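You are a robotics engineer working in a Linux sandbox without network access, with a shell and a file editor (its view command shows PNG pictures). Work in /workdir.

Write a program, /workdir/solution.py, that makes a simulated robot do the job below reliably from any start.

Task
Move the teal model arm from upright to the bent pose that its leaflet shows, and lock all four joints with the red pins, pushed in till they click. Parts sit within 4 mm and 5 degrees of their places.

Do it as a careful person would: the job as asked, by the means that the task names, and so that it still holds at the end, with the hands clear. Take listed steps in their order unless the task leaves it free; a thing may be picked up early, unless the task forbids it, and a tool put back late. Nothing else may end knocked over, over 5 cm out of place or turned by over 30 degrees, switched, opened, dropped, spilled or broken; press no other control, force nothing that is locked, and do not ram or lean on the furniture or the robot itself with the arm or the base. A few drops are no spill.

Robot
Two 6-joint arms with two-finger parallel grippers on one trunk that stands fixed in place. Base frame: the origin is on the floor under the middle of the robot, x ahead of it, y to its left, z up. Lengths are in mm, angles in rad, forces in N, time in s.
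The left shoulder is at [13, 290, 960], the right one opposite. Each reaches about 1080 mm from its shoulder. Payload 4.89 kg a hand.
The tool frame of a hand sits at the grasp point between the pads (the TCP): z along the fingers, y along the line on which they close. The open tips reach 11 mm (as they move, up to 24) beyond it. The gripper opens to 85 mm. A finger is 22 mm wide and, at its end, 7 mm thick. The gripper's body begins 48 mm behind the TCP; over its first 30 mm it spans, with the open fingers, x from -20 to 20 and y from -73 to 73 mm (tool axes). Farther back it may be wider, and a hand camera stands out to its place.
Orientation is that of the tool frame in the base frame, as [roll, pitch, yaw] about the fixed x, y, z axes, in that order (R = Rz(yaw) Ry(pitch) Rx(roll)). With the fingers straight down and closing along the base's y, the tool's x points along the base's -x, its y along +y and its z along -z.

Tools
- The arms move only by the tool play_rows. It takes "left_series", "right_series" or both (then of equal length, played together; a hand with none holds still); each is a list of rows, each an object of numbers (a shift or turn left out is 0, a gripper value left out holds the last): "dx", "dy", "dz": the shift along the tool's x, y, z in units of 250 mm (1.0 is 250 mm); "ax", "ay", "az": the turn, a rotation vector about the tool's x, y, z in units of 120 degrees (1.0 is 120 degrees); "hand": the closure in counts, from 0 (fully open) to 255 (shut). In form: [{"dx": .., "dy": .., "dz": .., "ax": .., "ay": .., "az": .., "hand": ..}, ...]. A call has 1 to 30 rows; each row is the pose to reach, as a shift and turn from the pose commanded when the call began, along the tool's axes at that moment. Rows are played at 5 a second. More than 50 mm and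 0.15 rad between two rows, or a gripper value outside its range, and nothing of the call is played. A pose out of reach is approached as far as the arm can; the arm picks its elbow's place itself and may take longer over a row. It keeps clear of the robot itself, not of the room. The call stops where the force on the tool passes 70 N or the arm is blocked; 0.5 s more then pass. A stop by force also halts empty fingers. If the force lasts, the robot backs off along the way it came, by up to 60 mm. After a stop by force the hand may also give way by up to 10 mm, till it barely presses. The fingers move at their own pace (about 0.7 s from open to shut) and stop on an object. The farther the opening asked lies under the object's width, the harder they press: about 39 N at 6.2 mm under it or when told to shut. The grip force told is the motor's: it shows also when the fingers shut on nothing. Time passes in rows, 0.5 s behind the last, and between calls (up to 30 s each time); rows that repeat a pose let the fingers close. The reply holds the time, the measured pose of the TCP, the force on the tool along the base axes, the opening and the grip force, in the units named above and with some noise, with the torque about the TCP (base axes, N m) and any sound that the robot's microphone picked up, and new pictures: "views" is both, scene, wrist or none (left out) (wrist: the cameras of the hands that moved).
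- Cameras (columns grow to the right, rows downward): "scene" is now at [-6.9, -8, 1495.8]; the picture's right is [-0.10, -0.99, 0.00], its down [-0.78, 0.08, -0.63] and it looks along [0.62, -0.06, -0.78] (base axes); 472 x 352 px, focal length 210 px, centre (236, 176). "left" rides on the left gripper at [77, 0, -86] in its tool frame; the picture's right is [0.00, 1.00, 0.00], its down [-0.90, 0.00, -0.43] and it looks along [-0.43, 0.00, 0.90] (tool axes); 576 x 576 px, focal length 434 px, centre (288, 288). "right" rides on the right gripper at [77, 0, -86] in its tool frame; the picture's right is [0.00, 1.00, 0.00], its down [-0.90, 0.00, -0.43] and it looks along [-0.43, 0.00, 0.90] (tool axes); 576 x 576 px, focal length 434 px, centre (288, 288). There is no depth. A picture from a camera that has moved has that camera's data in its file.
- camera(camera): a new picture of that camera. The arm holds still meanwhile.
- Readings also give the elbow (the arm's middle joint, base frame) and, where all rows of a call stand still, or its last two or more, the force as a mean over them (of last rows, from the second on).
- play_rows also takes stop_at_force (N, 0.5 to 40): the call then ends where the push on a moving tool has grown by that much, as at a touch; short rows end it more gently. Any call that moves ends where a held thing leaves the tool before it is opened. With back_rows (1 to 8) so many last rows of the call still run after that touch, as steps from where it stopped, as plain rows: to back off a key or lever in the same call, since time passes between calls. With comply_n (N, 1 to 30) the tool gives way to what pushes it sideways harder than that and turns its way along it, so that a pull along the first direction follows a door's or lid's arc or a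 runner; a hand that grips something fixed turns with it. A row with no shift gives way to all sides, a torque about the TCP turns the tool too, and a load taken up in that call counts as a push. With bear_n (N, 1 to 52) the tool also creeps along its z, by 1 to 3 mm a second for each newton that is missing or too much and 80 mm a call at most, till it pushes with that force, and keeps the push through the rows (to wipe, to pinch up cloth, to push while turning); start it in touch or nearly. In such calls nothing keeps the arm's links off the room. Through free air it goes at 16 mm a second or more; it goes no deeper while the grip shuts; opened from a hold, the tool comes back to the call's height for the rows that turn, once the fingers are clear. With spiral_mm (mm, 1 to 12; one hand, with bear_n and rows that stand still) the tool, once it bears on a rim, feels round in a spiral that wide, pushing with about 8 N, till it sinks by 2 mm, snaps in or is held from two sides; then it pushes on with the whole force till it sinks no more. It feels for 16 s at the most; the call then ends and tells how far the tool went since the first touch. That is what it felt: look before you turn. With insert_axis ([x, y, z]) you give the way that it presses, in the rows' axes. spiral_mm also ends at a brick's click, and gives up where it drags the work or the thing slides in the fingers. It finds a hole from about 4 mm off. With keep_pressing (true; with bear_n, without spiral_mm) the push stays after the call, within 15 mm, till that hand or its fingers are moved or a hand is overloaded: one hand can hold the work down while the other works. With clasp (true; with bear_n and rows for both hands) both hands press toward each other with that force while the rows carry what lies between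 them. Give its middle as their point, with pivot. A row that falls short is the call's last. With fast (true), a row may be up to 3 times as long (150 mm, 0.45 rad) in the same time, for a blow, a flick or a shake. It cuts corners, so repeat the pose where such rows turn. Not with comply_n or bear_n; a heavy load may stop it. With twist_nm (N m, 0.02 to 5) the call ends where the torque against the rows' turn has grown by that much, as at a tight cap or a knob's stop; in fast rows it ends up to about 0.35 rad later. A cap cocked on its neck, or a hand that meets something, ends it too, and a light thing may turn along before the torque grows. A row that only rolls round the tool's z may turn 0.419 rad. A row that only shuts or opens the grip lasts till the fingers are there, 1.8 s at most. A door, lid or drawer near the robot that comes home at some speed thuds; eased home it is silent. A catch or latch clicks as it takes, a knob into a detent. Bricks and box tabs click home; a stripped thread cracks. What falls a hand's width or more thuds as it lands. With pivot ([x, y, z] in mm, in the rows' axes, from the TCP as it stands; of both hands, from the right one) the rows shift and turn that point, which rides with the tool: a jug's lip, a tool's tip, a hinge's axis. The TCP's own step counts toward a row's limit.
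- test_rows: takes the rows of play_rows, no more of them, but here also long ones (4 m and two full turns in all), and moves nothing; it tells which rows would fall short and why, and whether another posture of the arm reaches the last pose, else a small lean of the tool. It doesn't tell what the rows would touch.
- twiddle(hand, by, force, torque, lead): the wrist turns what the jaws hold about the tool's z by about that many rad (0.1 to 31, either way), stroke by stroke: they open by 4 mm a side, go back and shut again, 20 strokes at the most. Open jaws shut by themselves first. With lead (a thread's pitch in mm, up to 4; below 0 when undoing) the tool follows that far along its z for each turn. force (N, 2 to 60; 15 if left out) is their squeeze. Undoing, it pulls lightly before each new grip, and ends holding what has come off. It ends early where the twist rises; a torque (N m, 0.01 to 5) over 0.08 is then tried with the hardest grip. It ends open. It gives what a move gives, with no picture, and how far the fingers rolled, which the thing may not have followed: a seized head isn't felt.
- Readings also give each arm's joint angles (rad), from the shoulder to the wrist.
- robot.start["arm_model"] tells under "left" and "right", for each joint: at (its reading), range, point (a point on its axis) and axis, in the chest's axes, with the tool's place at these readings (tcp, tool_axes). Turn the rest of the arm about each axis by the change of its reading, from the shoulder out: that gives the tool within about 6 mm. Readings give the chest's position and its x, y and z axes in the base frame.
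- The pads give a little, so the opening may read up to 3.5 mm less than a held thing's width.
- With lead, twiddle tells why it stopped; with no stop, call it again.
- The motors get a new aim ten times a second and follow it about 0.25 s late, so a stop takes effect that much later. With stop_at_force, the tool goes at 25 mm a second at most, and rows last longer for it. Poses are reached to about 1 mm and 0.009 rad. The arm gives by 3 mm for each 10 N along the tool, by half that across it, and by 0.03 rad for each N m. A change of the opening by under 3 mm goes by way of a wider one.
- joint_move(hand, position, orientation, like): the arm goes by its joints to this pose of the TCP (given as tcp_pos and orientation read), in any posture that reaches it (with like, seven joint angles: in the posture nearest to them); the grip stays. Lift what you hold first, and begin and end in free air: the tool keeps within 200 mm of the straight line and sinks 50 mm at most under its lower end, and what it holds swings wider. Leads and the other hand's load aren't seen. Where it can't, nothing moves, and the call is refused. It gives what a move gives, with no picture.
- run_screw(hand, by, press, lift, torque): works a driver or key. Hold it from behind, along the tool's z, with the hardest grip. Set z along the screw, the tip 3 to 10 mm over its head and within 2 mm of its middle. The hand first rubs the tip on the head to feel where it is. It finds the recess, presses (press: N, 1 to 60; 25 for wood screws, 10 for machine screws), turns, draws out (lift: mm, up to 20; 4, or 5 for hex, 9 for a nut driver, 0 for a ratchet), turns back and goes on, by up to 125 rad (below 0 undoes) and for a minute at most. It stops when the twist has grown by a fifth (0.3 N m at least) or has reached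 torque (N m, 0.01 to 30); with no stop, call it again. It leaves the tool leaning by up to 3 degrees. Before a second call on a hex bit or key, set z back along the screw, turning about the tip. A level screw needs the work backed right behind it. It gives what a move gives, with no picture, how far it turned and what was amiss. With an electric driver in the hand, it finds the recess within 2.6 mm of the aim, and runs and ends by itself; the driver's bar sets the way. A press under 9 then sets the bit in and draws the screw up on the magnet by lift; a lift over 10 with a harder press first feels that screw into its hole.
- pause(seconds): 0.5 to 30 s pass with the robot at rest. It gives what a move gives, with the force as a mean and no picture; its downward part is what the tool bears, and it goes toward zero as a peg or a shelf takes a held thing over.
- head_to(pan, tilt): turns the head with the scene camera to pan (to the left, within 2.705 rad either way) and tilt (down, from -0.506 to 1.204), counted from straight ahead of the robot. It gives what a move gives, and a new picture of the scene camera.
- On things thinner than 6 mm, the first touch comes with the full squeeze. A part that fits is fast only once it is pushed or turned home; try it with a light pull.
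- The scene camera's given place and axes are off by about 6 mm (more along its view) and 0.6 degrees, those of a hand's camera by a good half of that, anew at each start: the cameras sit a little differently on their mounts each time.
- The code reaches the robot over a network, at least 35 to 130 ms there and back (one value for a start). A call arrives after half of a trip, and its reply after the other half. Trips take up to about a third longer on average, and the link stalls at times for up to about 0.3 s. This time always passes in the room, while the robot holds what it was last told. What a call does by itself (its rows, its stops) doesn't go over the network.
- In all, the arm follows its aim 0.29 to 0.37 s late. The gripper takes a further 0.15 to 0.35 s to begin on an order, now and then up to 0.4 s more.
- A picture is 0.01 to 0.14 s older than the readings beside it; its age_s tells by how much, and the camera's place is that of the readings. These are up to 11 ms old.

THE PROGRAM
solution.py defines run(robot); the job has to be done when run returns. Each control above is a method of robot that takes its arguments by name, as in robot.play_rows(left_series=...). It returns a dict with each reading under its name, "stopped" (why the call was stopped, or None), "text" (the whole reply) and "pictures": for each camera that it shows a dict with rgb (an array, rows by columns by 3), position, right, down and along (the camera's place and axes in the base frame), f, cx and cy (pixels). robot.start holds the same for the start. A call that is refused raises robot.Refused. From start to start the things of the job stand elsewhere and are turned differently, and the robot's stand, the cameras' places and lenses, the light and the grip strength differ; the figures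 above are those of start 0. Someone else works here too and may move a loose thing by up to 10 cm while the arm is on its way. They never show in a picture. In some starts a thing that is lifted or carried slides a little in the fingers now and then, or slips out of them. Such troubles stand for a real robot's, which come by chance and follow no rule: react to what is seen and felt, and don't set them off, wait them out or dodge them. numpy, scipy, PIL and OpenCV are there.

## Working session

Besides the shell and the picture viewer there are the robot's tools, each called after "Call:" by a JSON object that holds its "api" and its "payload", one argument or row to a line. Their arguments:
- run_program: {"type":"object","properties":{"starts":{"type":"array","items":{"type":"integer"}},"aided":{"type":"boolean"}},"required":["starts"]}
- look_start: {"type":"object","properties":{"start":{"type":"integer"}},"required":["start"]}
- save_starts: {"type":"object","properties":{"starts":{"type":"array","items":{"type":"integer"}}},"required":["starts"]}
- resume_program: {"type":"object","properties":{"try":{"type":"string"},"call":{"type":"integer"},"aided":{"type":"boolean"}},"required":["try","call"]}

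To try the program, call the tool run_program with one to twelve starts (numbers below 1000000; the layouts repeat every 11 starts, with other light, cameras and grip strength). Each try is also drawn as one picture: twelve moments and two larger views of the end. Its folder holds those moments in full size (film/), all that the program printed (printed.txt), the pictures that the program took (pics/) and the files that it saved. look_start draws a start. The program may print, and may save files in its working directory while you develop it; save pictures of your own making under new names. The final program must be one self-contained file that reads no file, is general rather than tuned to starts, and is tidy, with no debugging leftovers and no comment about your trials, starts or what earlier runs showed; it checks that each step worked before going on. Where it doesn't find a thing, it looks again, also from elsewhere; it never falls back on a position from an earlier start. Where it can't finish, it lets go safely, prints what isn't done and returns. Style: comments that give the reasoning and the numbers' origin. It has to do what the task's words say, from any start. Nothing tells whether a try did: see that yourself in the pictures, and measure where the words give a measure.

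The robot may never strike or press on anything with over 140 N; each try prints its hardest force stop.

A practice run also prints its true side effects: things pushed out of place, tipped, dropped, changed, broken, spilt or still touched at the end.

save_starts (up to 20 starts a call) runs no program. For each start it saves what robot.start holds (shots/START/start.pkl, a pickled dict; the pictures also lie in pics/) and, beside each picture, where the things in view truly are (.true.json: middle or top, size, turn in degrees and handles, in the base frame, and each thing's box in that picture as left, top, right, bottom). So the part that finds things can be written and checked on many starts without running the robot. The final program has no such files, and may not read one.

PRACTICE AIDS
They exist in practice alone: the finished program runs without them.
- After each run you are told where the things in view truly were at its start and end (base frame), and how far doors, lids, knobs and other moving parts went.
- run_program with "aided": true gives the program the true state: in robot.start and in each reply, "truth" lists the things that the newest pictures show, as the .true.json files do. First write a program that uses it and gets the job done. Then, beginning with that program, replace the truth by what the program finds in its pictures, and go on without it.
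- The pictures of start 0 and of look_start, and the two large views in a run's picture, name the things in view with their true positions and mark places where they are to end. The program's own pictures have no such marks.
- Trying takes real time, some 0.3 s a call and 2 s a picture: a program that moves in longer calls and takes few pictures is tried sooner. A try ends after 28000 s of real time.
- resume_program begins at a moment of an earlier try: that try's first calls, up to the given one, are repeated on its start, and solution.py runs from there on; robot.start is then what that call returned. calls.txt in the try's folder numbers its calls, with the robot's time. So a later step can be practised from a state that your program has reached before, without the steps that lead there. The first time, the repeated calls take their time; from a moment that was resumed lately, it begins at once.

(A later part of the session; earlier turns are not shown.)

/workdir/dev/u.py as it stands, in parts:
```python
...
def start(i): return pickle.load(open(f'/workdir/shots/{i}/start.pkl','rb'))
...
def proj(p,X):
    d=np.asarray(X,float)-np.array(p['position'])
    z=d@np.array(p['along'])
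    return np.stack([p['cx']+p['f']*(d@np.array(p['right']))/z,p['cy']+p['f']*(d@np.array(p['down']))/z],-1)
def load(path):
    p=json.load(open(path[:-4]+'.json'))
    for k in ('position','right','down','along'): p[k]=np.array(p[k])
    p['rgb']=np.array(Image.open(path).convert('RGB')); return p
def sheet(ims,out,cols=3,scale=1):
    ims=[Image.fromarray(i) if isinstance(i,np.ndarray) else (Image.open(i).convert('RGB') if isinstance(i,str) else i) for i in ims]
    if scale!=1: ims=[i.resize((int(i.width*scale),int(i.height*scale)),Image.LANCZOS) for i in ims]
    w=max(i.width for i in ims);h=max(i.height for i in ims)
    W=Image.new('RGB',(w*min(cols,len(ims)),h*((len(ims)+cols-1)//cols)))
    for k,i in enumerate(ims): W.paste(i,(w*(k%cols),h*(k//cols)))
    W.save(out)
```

View /workdir/pics/a.png

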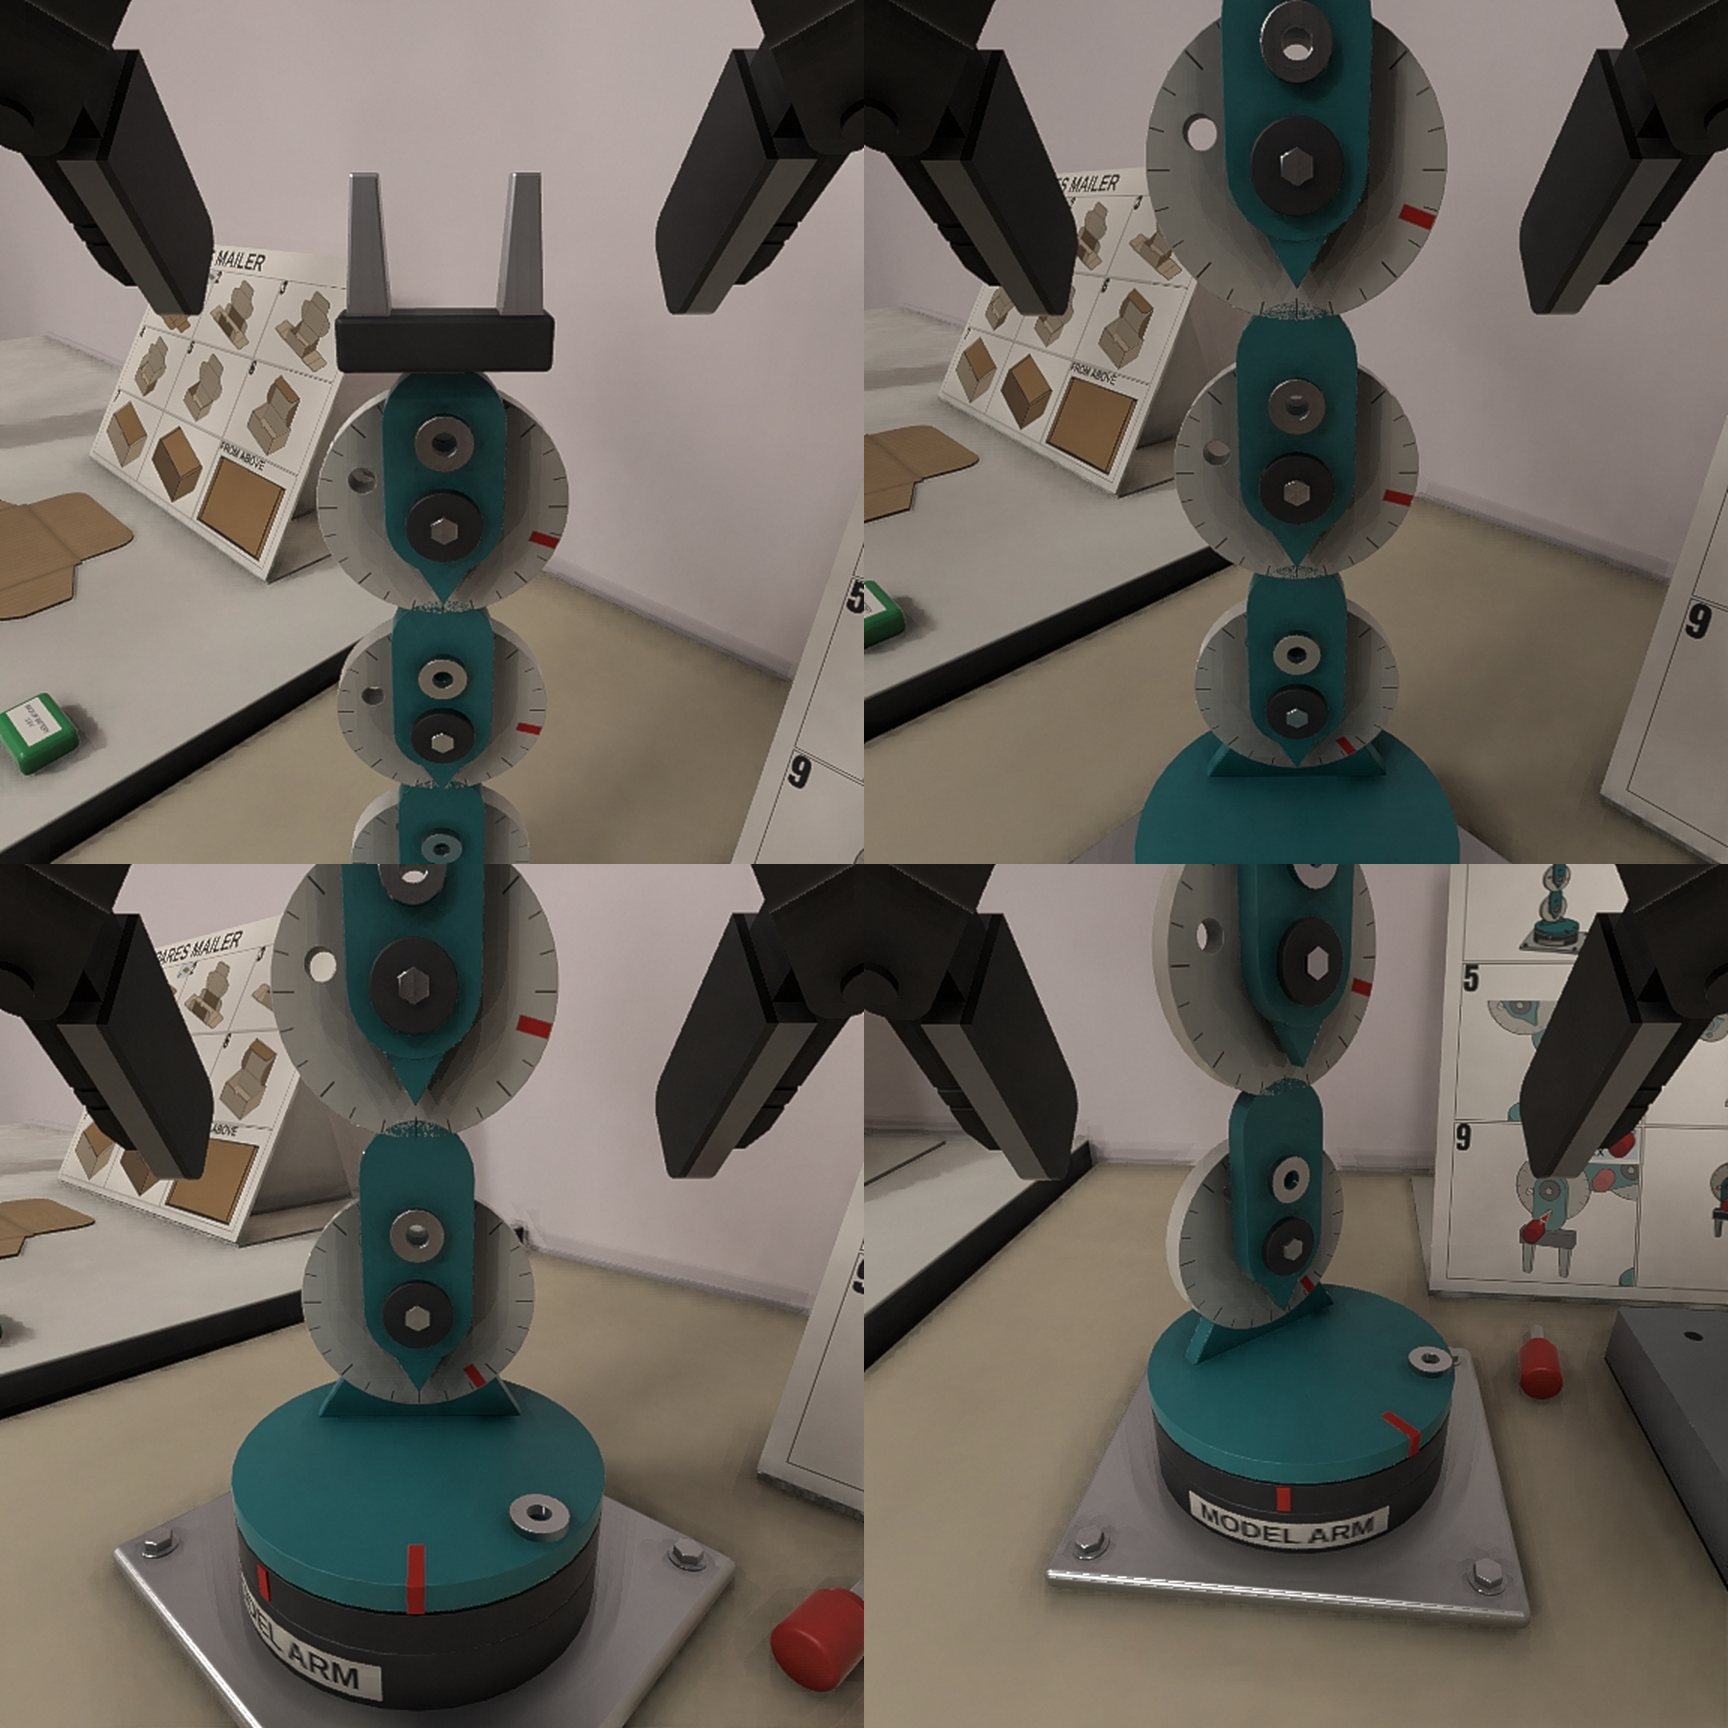

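View /workdir/pics/b.png

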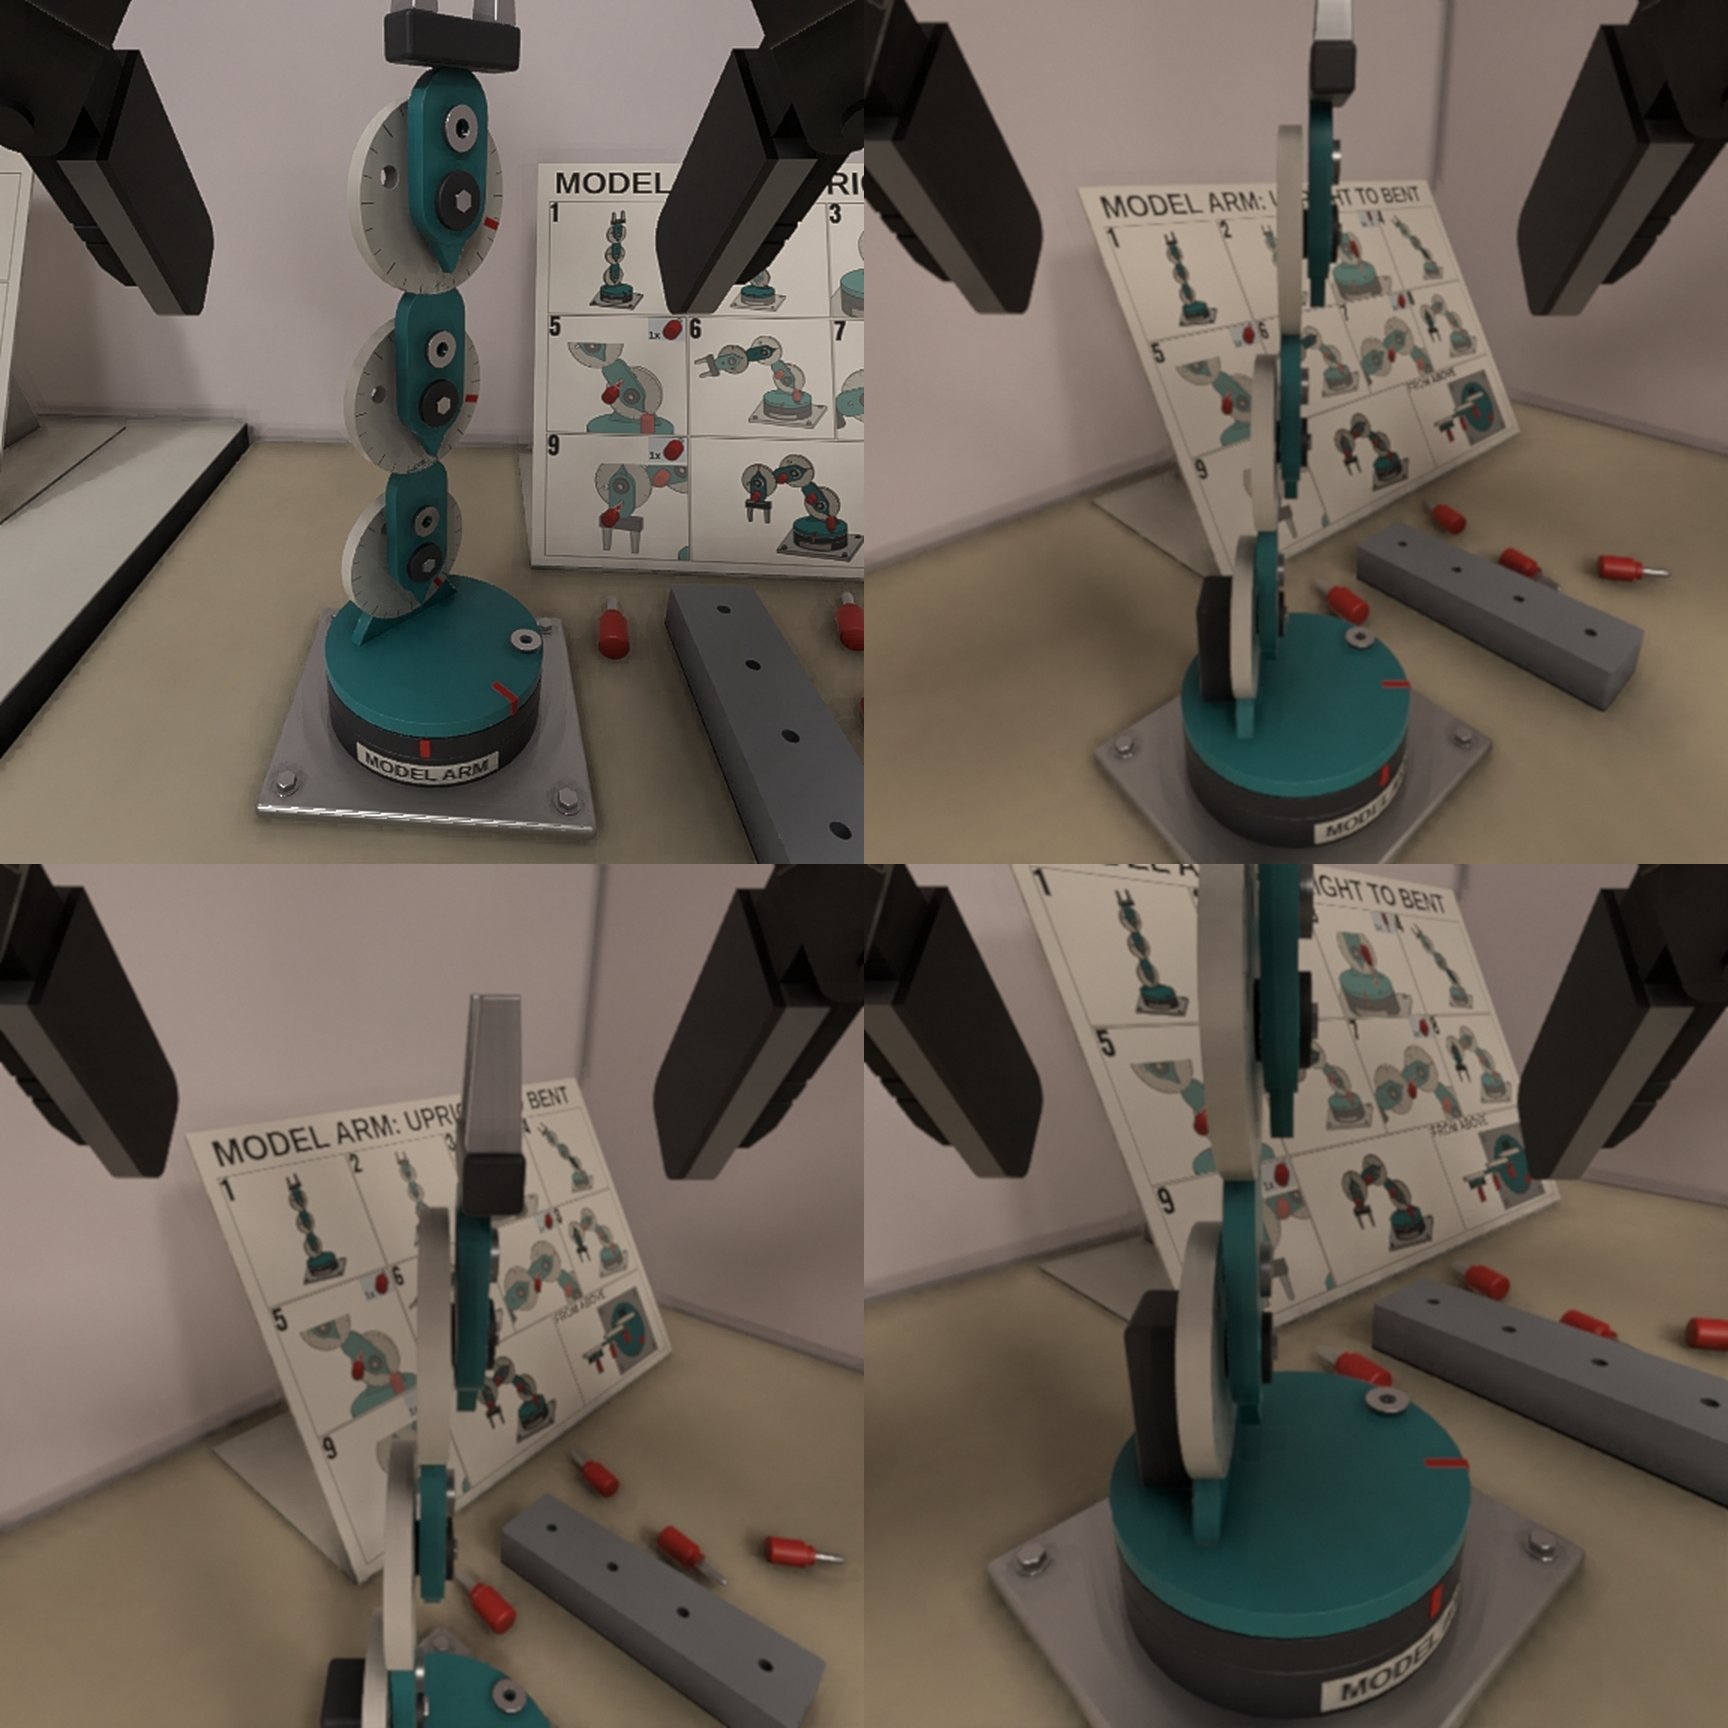

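```bash
cd /workdir/dev; cat > rect.py <<'E'
from u import *
import cv2
def rectify(p,O,U,V,ur,vr,s=8,grid=10):
    us=np.arange(ur[0],ur[1],1/s); vs=np.arange(vr[0],vr[1],1/s)
    X=np.asarray(O,float)+us[None,:,None]*np.asarray(U,float)+vs[:,None,None]*np.asarray(V,float)
    uv=(proj(p,X)-0.5).astype(np.float32)
    im=cv2.remap(p['rgb'],uv[...,0],uv[...,1],cv2.INTER_CUBIC)
    im=np.clip((im/255.)**0.7*255,0,255).astype(np.uint8)
    if grid:
      for u in range(int(np.ceil(ur[0]/grid))*grid,ur[1],grid):
        for v in range(int(np.ceil(vr[0]/grid))*grid,vr[1],grid):
            cv2.circle(im,(int((u-ur[0])*s),int((v-vr[0])*s)),1,(255,255,0),-1)
        cv2.putText(im,str(u),(int((u-ur[0])*s)-8,12),0,0.4,(255,255,0))
      for v in range(int(np.ceil(vr[0]/grid))*grid,vr[1],grid): cv2.putText(im,str(v),(0,int((v-vr[0])*s)+4),0,0.4,(255,255,0))
    return im
E
python3 -c "
from rect import *
import glob
f=sorted(glob.glob('../runs/005_start2/pics/*_right.png'))[1:]
P=[load(x) for x in f]
b=np.array([1,1,0])/2**.5; l=np.array([-1,1,0])/2**.5; O=np.array([655,-5,0.])
ims=[rectify(P[0],O+b*(-8.5)+[0,0,976],-l,[0,0,-1],(-45,45),(-95,45),6),rectify(P[1],O+b*(1.5)+[0,0,894],-l,[0,0,-1],(-45,45),(-95,45),6),rectify(P[2],O+b*(11.5)+[0,0,808],-l,[0,0,-1],(-45,45),(-85,55),6)]
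sheet(ims,'../pics/a.png')
p=P[2]['rgb'].astype(float)
t=((p[...,1]+p[...,2])/2-p[...,0])/(p.sum(2)/3+10)
r=(p[...,0]-(p[...,1]+p[...,2])/2)/(p.sum(2)/3+10)
sheet([np.clip(128+t*120,0,255).astype(np.uint8)[::-1,::-1],np.clip((p[...,1]-p[...,0])*2+128,0,255).astype(np.uint8)[::-1,::-1]],'../pics/b.png',2,1.3)
"
```

```text
(no output)
```

View /workdir/pics/a.png

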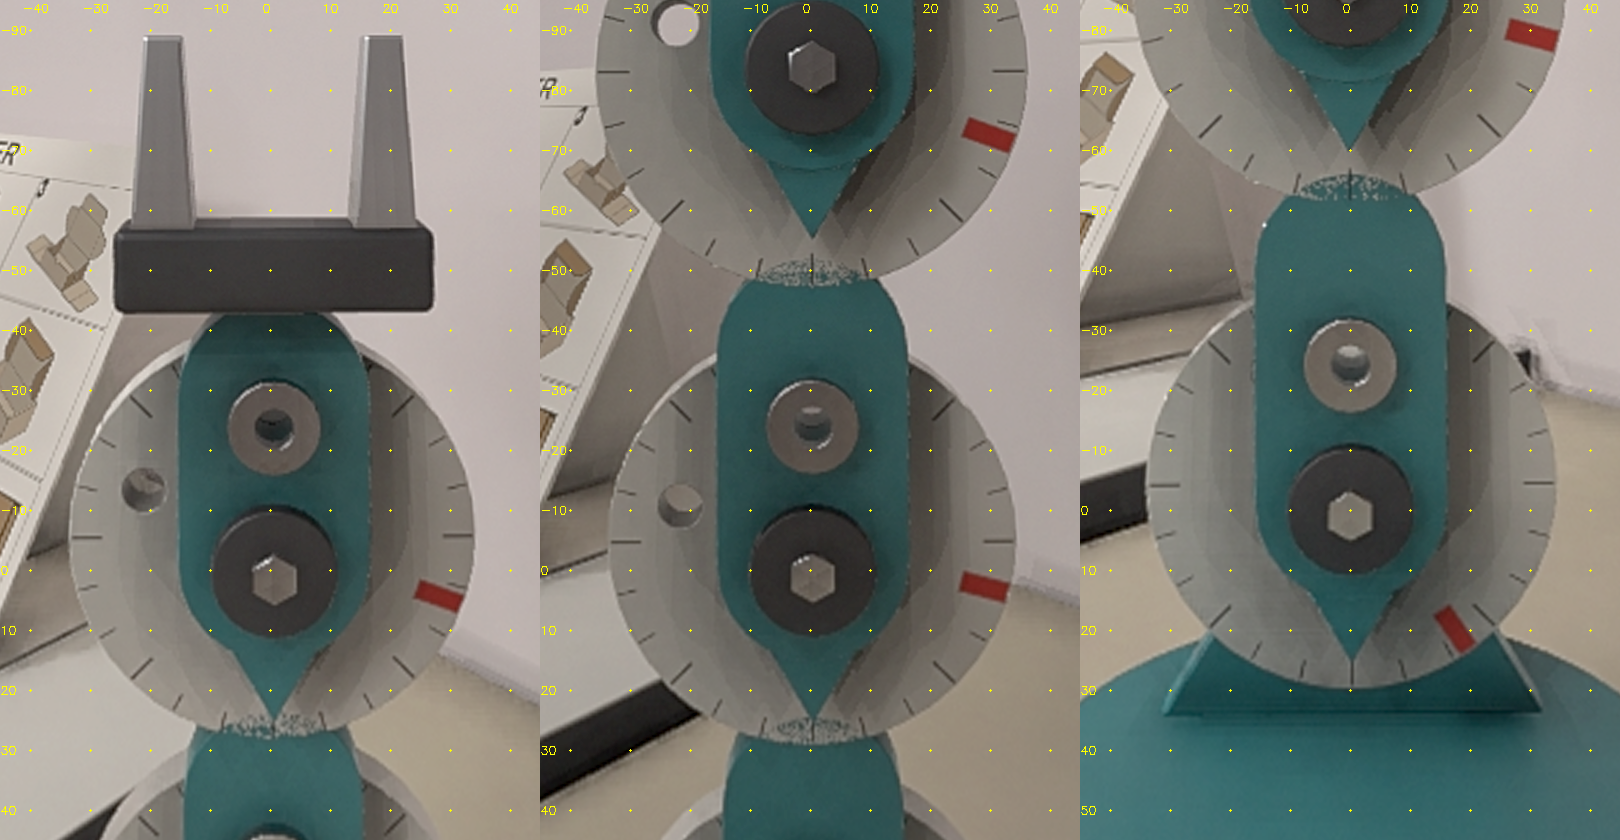

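View /workdir/pics/b.png

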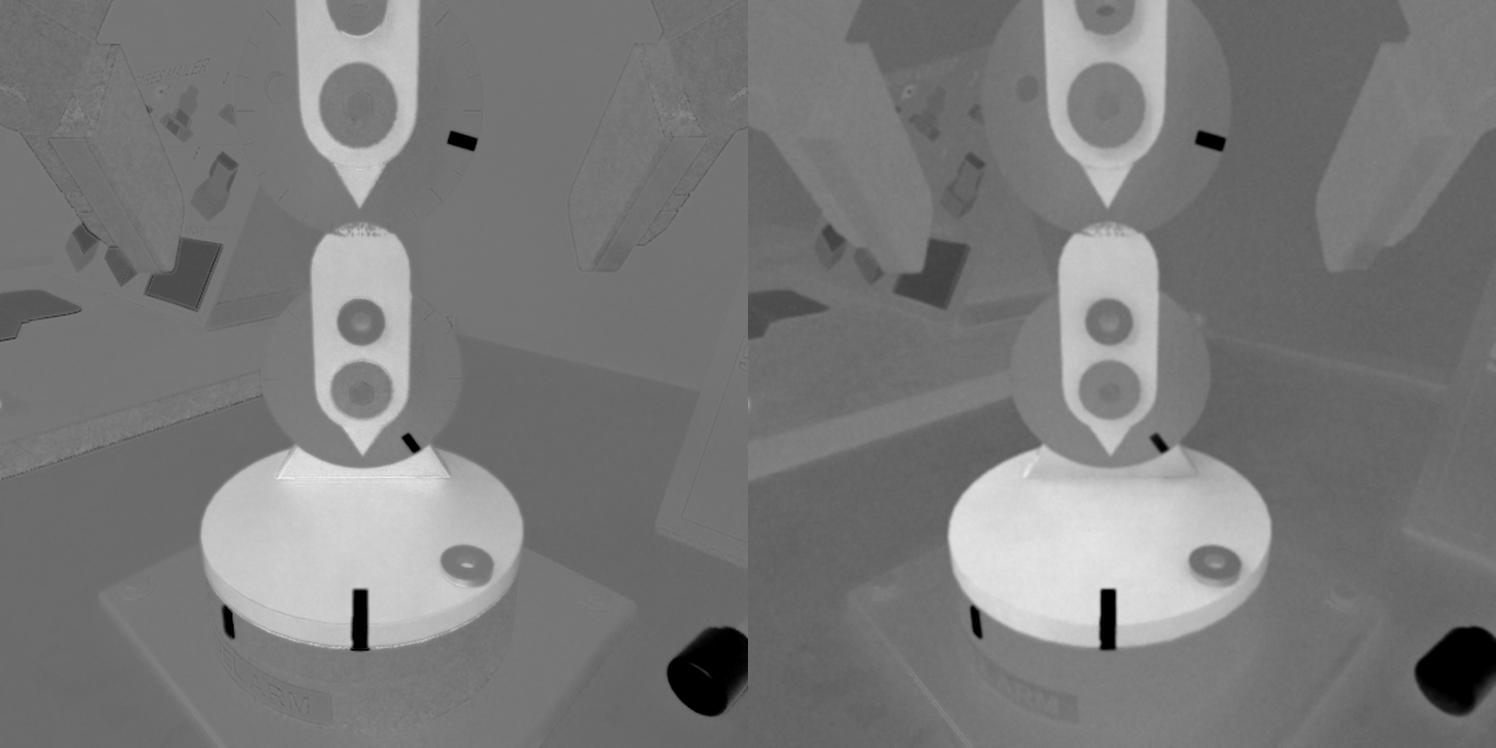

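```bash
cd /workdir; cat > dev/lib1.py <<'E'
import numpy as np, pickle
from scipy.spatial.transform import Rotation as Rot
def unit(v):
    v=np.asarray(v,float); return v/np.linalg.norm(v)
def frame(z,x):
    z=unit(z); x=np.asarray(x,float); x=unit(x-z*(x@z)); return np.column_stack([x,np.cross(z,x),z])
def rv(v): return Rot.from_rotvec(v).as_matrix()
def lg(R): return Rot.from_matrix(R).as_rotvec()
CAMP=np.array([77.,0,-86]); CAMA=unit([-0.43,0,0.903])
X,Y,Z=np.eye(3)
LOG=open('log.txt','w')
def log(*a): print(*a,file=LOG,flush=True)
PICS=[]
class Arm:
    def __init__(s,robot,h):
        s.r=robot; s.h=h; s.last=robot.start; s.m=robot.start['arm_model'][h]
        s.cmd=s.pose()
    def get(s,k): return np.array(s.last[s.h+'_'+k])
    def pose(s): return s.get('tcp_pos'),Rot.from_euler('xyz',s.get('orientation')).as_matrix()
    def play(s,poses,hand=None,base=None,**k):
        for a in range(0,len(poses),30):
            p0,R0=s.cmd if base is None else base
            base=None
            rows=[]
            for p,R in poses[a:a+30]:
                r=dict(zip(('dx','dy','dz','ax','ay','az'),map(float,(*(R0.T@(p-p0)/250),*(lg(R0.T@R)/(2*np.pi/3))))))
                if hand is not None: r['hand']=hand
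                rows.append(r)
            s.last=s.r.play_rows(**{s.h+'_series':rows},**k)
            s.cmd=poses[a:a+30][-1]
            q,Q=s.pose()
            extra=[l for l in s.last['text'].split('\n') if not l.startswith(('left_','right_','chest','head','t:','right joints','left joints'))]
            log(f't={s.last["t"]:.1f}',s.h[0],np.round(q,1),'e',np.round(q-s.cmd[0],1),np.round(lg(Q@s.cmd[1].T)*1000).astype(int),'F',s.get('ft_force'),s.get('moment'),'w',s.get('grip_width'),s.get('grip_force'),'J',np.round(s.get('joint angles')[[0,1,3,4,5,6]],2),s.last['stopped'] or '',*extra)
            if s.last['stopped']:
                s.cmd=s.pose(); break
        return s.last
    def move(s,p,R=None,step=45,astep=0.14,hold=2,**k):
        p0,R0=s.cmd; p=np.asarray(p,float)
        if R is None: R=R0
        w=lg(R0.T@R)
        n=int(max(1,np.ceil(np.linalg.norm(p-p0)/step),np.ceil(np.linalg.norm(w)/astep)))
        return s.play([(p0+(p-p0)*i/n,R0@rv(w*i/n)) for i in range(1,n+1)]+[(p,R)]*hold,**k)
    def hold(s,n=2,**k): return s.play([s.cmd]*n,**k)
    def arc(s,c,w,n,hold=1,**k):
        p0,R0=s.cmd
        P=[(c+rv(w*i/n)@(p0-c),rv(w*i/n)@R0) for i in range(1,n+1)]
        return s.play(P+P[-1:]*hold,**k)
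    def pic(s,tag='',cam=None):
        r=s.r.camera(camera=cam or s.h); p=r['pictures'][cam or s.h]
        p=dict(p,tcp=s.pose(),tag=tag,cam=cam or s.h,width=s.get('grip_width'),truth=r.get('truth')); PICS.append(p); pickle.dump(PICS,open('pics.pkl','wb'))
        if r.get('truth'): log('  pic',len(PICS)-1,tag,[(x['name'][6:],x.get('now')) if 'model' in x['name'] else (x['centre'],x['yaw'],x['tilt']) for x in r['truth'] if 'model' in x['name'] or 'lock' in x['name']])
        return p
    def campose(s,eye,at,xhint):
        R=frame(np.asarray(at,float)-eye,xhint)@frame(CAMA,X).T
        return np.asarray(eye,float)-R@CAMP,R
    def look(s,eye,at,xhint=-Z,tag=''):
        s.move(*s.campose(np.asarray(eye,float),at,xhint)); return s.pic(tag)
E
cat dev/lib1.py > solution.py; cat >> solution.py <<'E'
def run(robot):
    L=Arm(robot,'left'); A=Arm(robot,'right')
    L.move([450,250,1050])
    # gripper shape
    A.move([480,-100,950],frame(-Z,-Y),hold=0)
    for i in range(3): A.hold(2)
    for d in (0.3,0.3,0.3,-0.3,-0.3,-0.3): A.move(A.cmd[0]+[d,0,0],hold=1)
    for c in (0,100,170,200,255):
        A.hold(5,hand=c); A.pic('own%d'%c)
        if c in (0,170): L.look([480,170,1080],[480,-100,1000],tag='front%d'%c)
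    L.move([450,250,1050])
    A.move([560,-120,950],frame(-Z,-X),hand=170); L.look([480,170,1080],[520,-120,1020],tag='side')
    L.move([420,300,1050],frame(-Z,-X))
    O=np.array([655,-5,0.])
    b=unit([1,1,0]); 
    c=O+b*15.5+Z*894
    R=frame(b*np.cos(.35)-Z*np.sin(.35),-Z)
    A.move(c-R[:,2]*100,R,hand=0); A.pic('pre')
    A.move(c-R[:,2]*4,R,stop_at_force=10); A.hold(5,hand=70); A.pic('grip')
    for i in range(3):
        A.arc(O,-Z*np.radians(15),5); A.pic('tt')
    A.hold(4,hand=0); A.move(A.cmd[0]-A.cmd[1][:,2]*60); A.pic('rel')
    A.move(A.cmd[0]+A.cmd[1][:,2]*60,stop_at_force=10); A.hold(5,hand=70)
    S=O+Z*808
    for i in range(2):
        A.arc(S,-X*np.radians(15),5); A.pic('sh')
    A.hold(4,hand=0); A.move(A.cmd[0]-A.cmd[1][:,2]*100); A.pic('rel')
    robot.pause(seconds=10); A.pic('later')
    d=np.array([0,np.sin(np.radians(30)),np.cos(np.radians(30))])
    E=S+86*d; c=E+82*d+X*5.5
    R=frame(X*np.cos(.2)-d*np.sin(.2),-d)
    A.move(c-R[:,2]*100,R); A.pic('pre')
    A.move(c-R[:,2]*4,R,stop_at_force=10); A.hold(5,hand=70)
    for i in range(3):
        A.arc(E,-X*np.radians(25),6); A.pic('el')
    A.hold(4,hand=0); A.move(A.cmd[0]-A.cmd[1][:,2]*100); A.pic('rel')
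    robot.pause(seconds=10); A.pic('later')
    d=np.array([0,np.sin(np.radians(105)),np.cos(np.radians(105))])
    W=E+82*d; c=W+50*d-X*4.5
    R=frame(X*np.cos(.35)+d*np.sin(.35),-d)
    A.move(c-R[:,2]*100,R); A.pic('pre')
    A.move(c-R[:,2]*8,R,stop_at_force=10); A.hold(5,hand=130)
    for i in range(3):
        A.arc(W,-X*np.radians(25),6); A.pic('wr')
    A.hold(4,hand=0); A.move(A.cmd[0]-A.cmd[1][:,2]*100); A.pic('rel')
    A.look([420,50,950],[655,50,840],tag='end')
E
```

```text
(no output)
```

Call:
{"api": "run_program", "payload": {
  "starts": [2],
  "aided": true
}}

```text
start 2: the program ran to its end; ended at 137 s after 85 calls; force stops 0; side effects: none; picture: runs/006_start2/film.png
truly, at the start (base frame, mm): lock pin middle [720.0, -110.0, 729.0], turned -99.0 degrees; lock pin middle [591.0, -286.0, 729.0], turned 123.0 degrees; lock pin middle [737.0, -258.0, 729.0], turned -109.0 degrees; lock pin middle [641.0, -230.0, 729.0], turned 78.0 degrees; model arm hand middle [648.0, -12.0, 1010.0], turned to -0.0 degrees (shut -15.0, open 90.0); model arm forearm middle [656.0, -4.0, 952.0], turned to -0.0 degrees (shut -15.0, open 95.0); model arm upper link middle [664.0, 3.0, 869.0], turned to -0.0 degrees (shut -15.0, open 55.0); model arm turntable middle [664.0, 4.0, 779.0], turned to 45.0 degrees (shut -20.0, open 65.0); backup battery middle [585.0, 275.0, 748.0], turned -87.0 degrees; fuse packet middle [490.0, 270.0, 748.0], turned -95.0 degrees; pin holder middle [645.0, -170.0, 734.0], turned -90.0 degrees; servo motor middle [397.0, 275.0, 749.0], turned -84.0 degrees; brown mailer right inner wall middle [446.0, 366.0, 741.0], turned to 0.0 degrees (shut 90.0, open 0.0)
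truly, at the end (base frame, mm): lock pin middle [591.0, -286.0, 729.0], turned 123.0 degrees; lock pin middle [737.0, -258.0, 729.0], turned -109.0 degrees; lock pin middle [641.0, -230.0, 729.0], turned 78.0 degrees; model arm hand middle [646.0, 160.0, 888.0], turned to 0.1 degrees (shut -15.0, open 90.0); model arm forearm middle [658.0, 103.0, 883.0], turned to 50.5 degrees (shut -15.0, open 95.0); model arm upper link middle [667.0, 30.0, 858.0], turned to 35.0 degrees (shut -15.0, open 55.0); fuse packet middle [490.0, 270.0, 748.0], turned -95.0 degrees; backup battery middle [585.0, 275.0, 748.0], turned -87.0 degrees; model arm turntable middle [668.0, -5.0, 779.0], turned to -0.4 degrees (shut -20.0, open 65.0); servo motor middle [397.0, 275.0, 749.0], turned -84.0 degrees; brown mailer right inner wall middle [446.0, 366.0, 741.0], turned to 0.0 degrees (shut 90.0, open 0.0); brown mailer right wall top middle [446.0, 400.0, 741.0], turned to 0.0 degrees (shut 90.0, open 0.0); brown mailer right outer wall middle [446.0, 435.0, 741.0], turned to -0.0 degrees (shut 90.0, open 0.0); brown mailer right back ear middle [534.0, 445.0, 741.0], turned to 0.0 degrees (shut 90.0, open 0.0); brown mailer right front ear middle [358.0, 445.0, 741.0], turned to -0.0 degrees (shut 90.0, open 0.0); pin holder middle [645.0, -170.0, 734.0], turned -90.0 degrees
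truly, parts that move: model arm hand turns from -15 (shut) to 90 (open) degrees: -0 at the start, -0 to 0.2 on the way, 0.1 at the end; model arm forearm turns from -15 (shut) to 95 (open) degrees: -0 at the start, -0.1 to 50.5 on the way, 50.5 at the end; model arm upper link turns from -15 (shut) to 55 (open) degrees: -0 at the start, -0.2 to 35.1 on the way, 35 at the end; model arm turntable turns from -20 (shut) to 65 (open) degrees: 45 at the start, -0.7 to 45.1 on the way, -0.4 at the end; brown mailer right inner wall turns from 90 (shut) to 0 (open) degrees: 0 at the start, 0 to 0 on the way, 0 at the end; brown mailer right wall top turns from 90 (shut) to 0 (open) degrees: 0 at the start, 0 to 0 on the way, 0 at the end; brown mailer right outer wall turns from 90 (shut) to 0 (open) degrees: -0 at the start, -0 to -0 on the way, -0 at the end; brown mailer right back ear turns from 90 (shut) to 0 (open) degrees: 0 at the start, 0 to 0 on the way, 0 at the end
```

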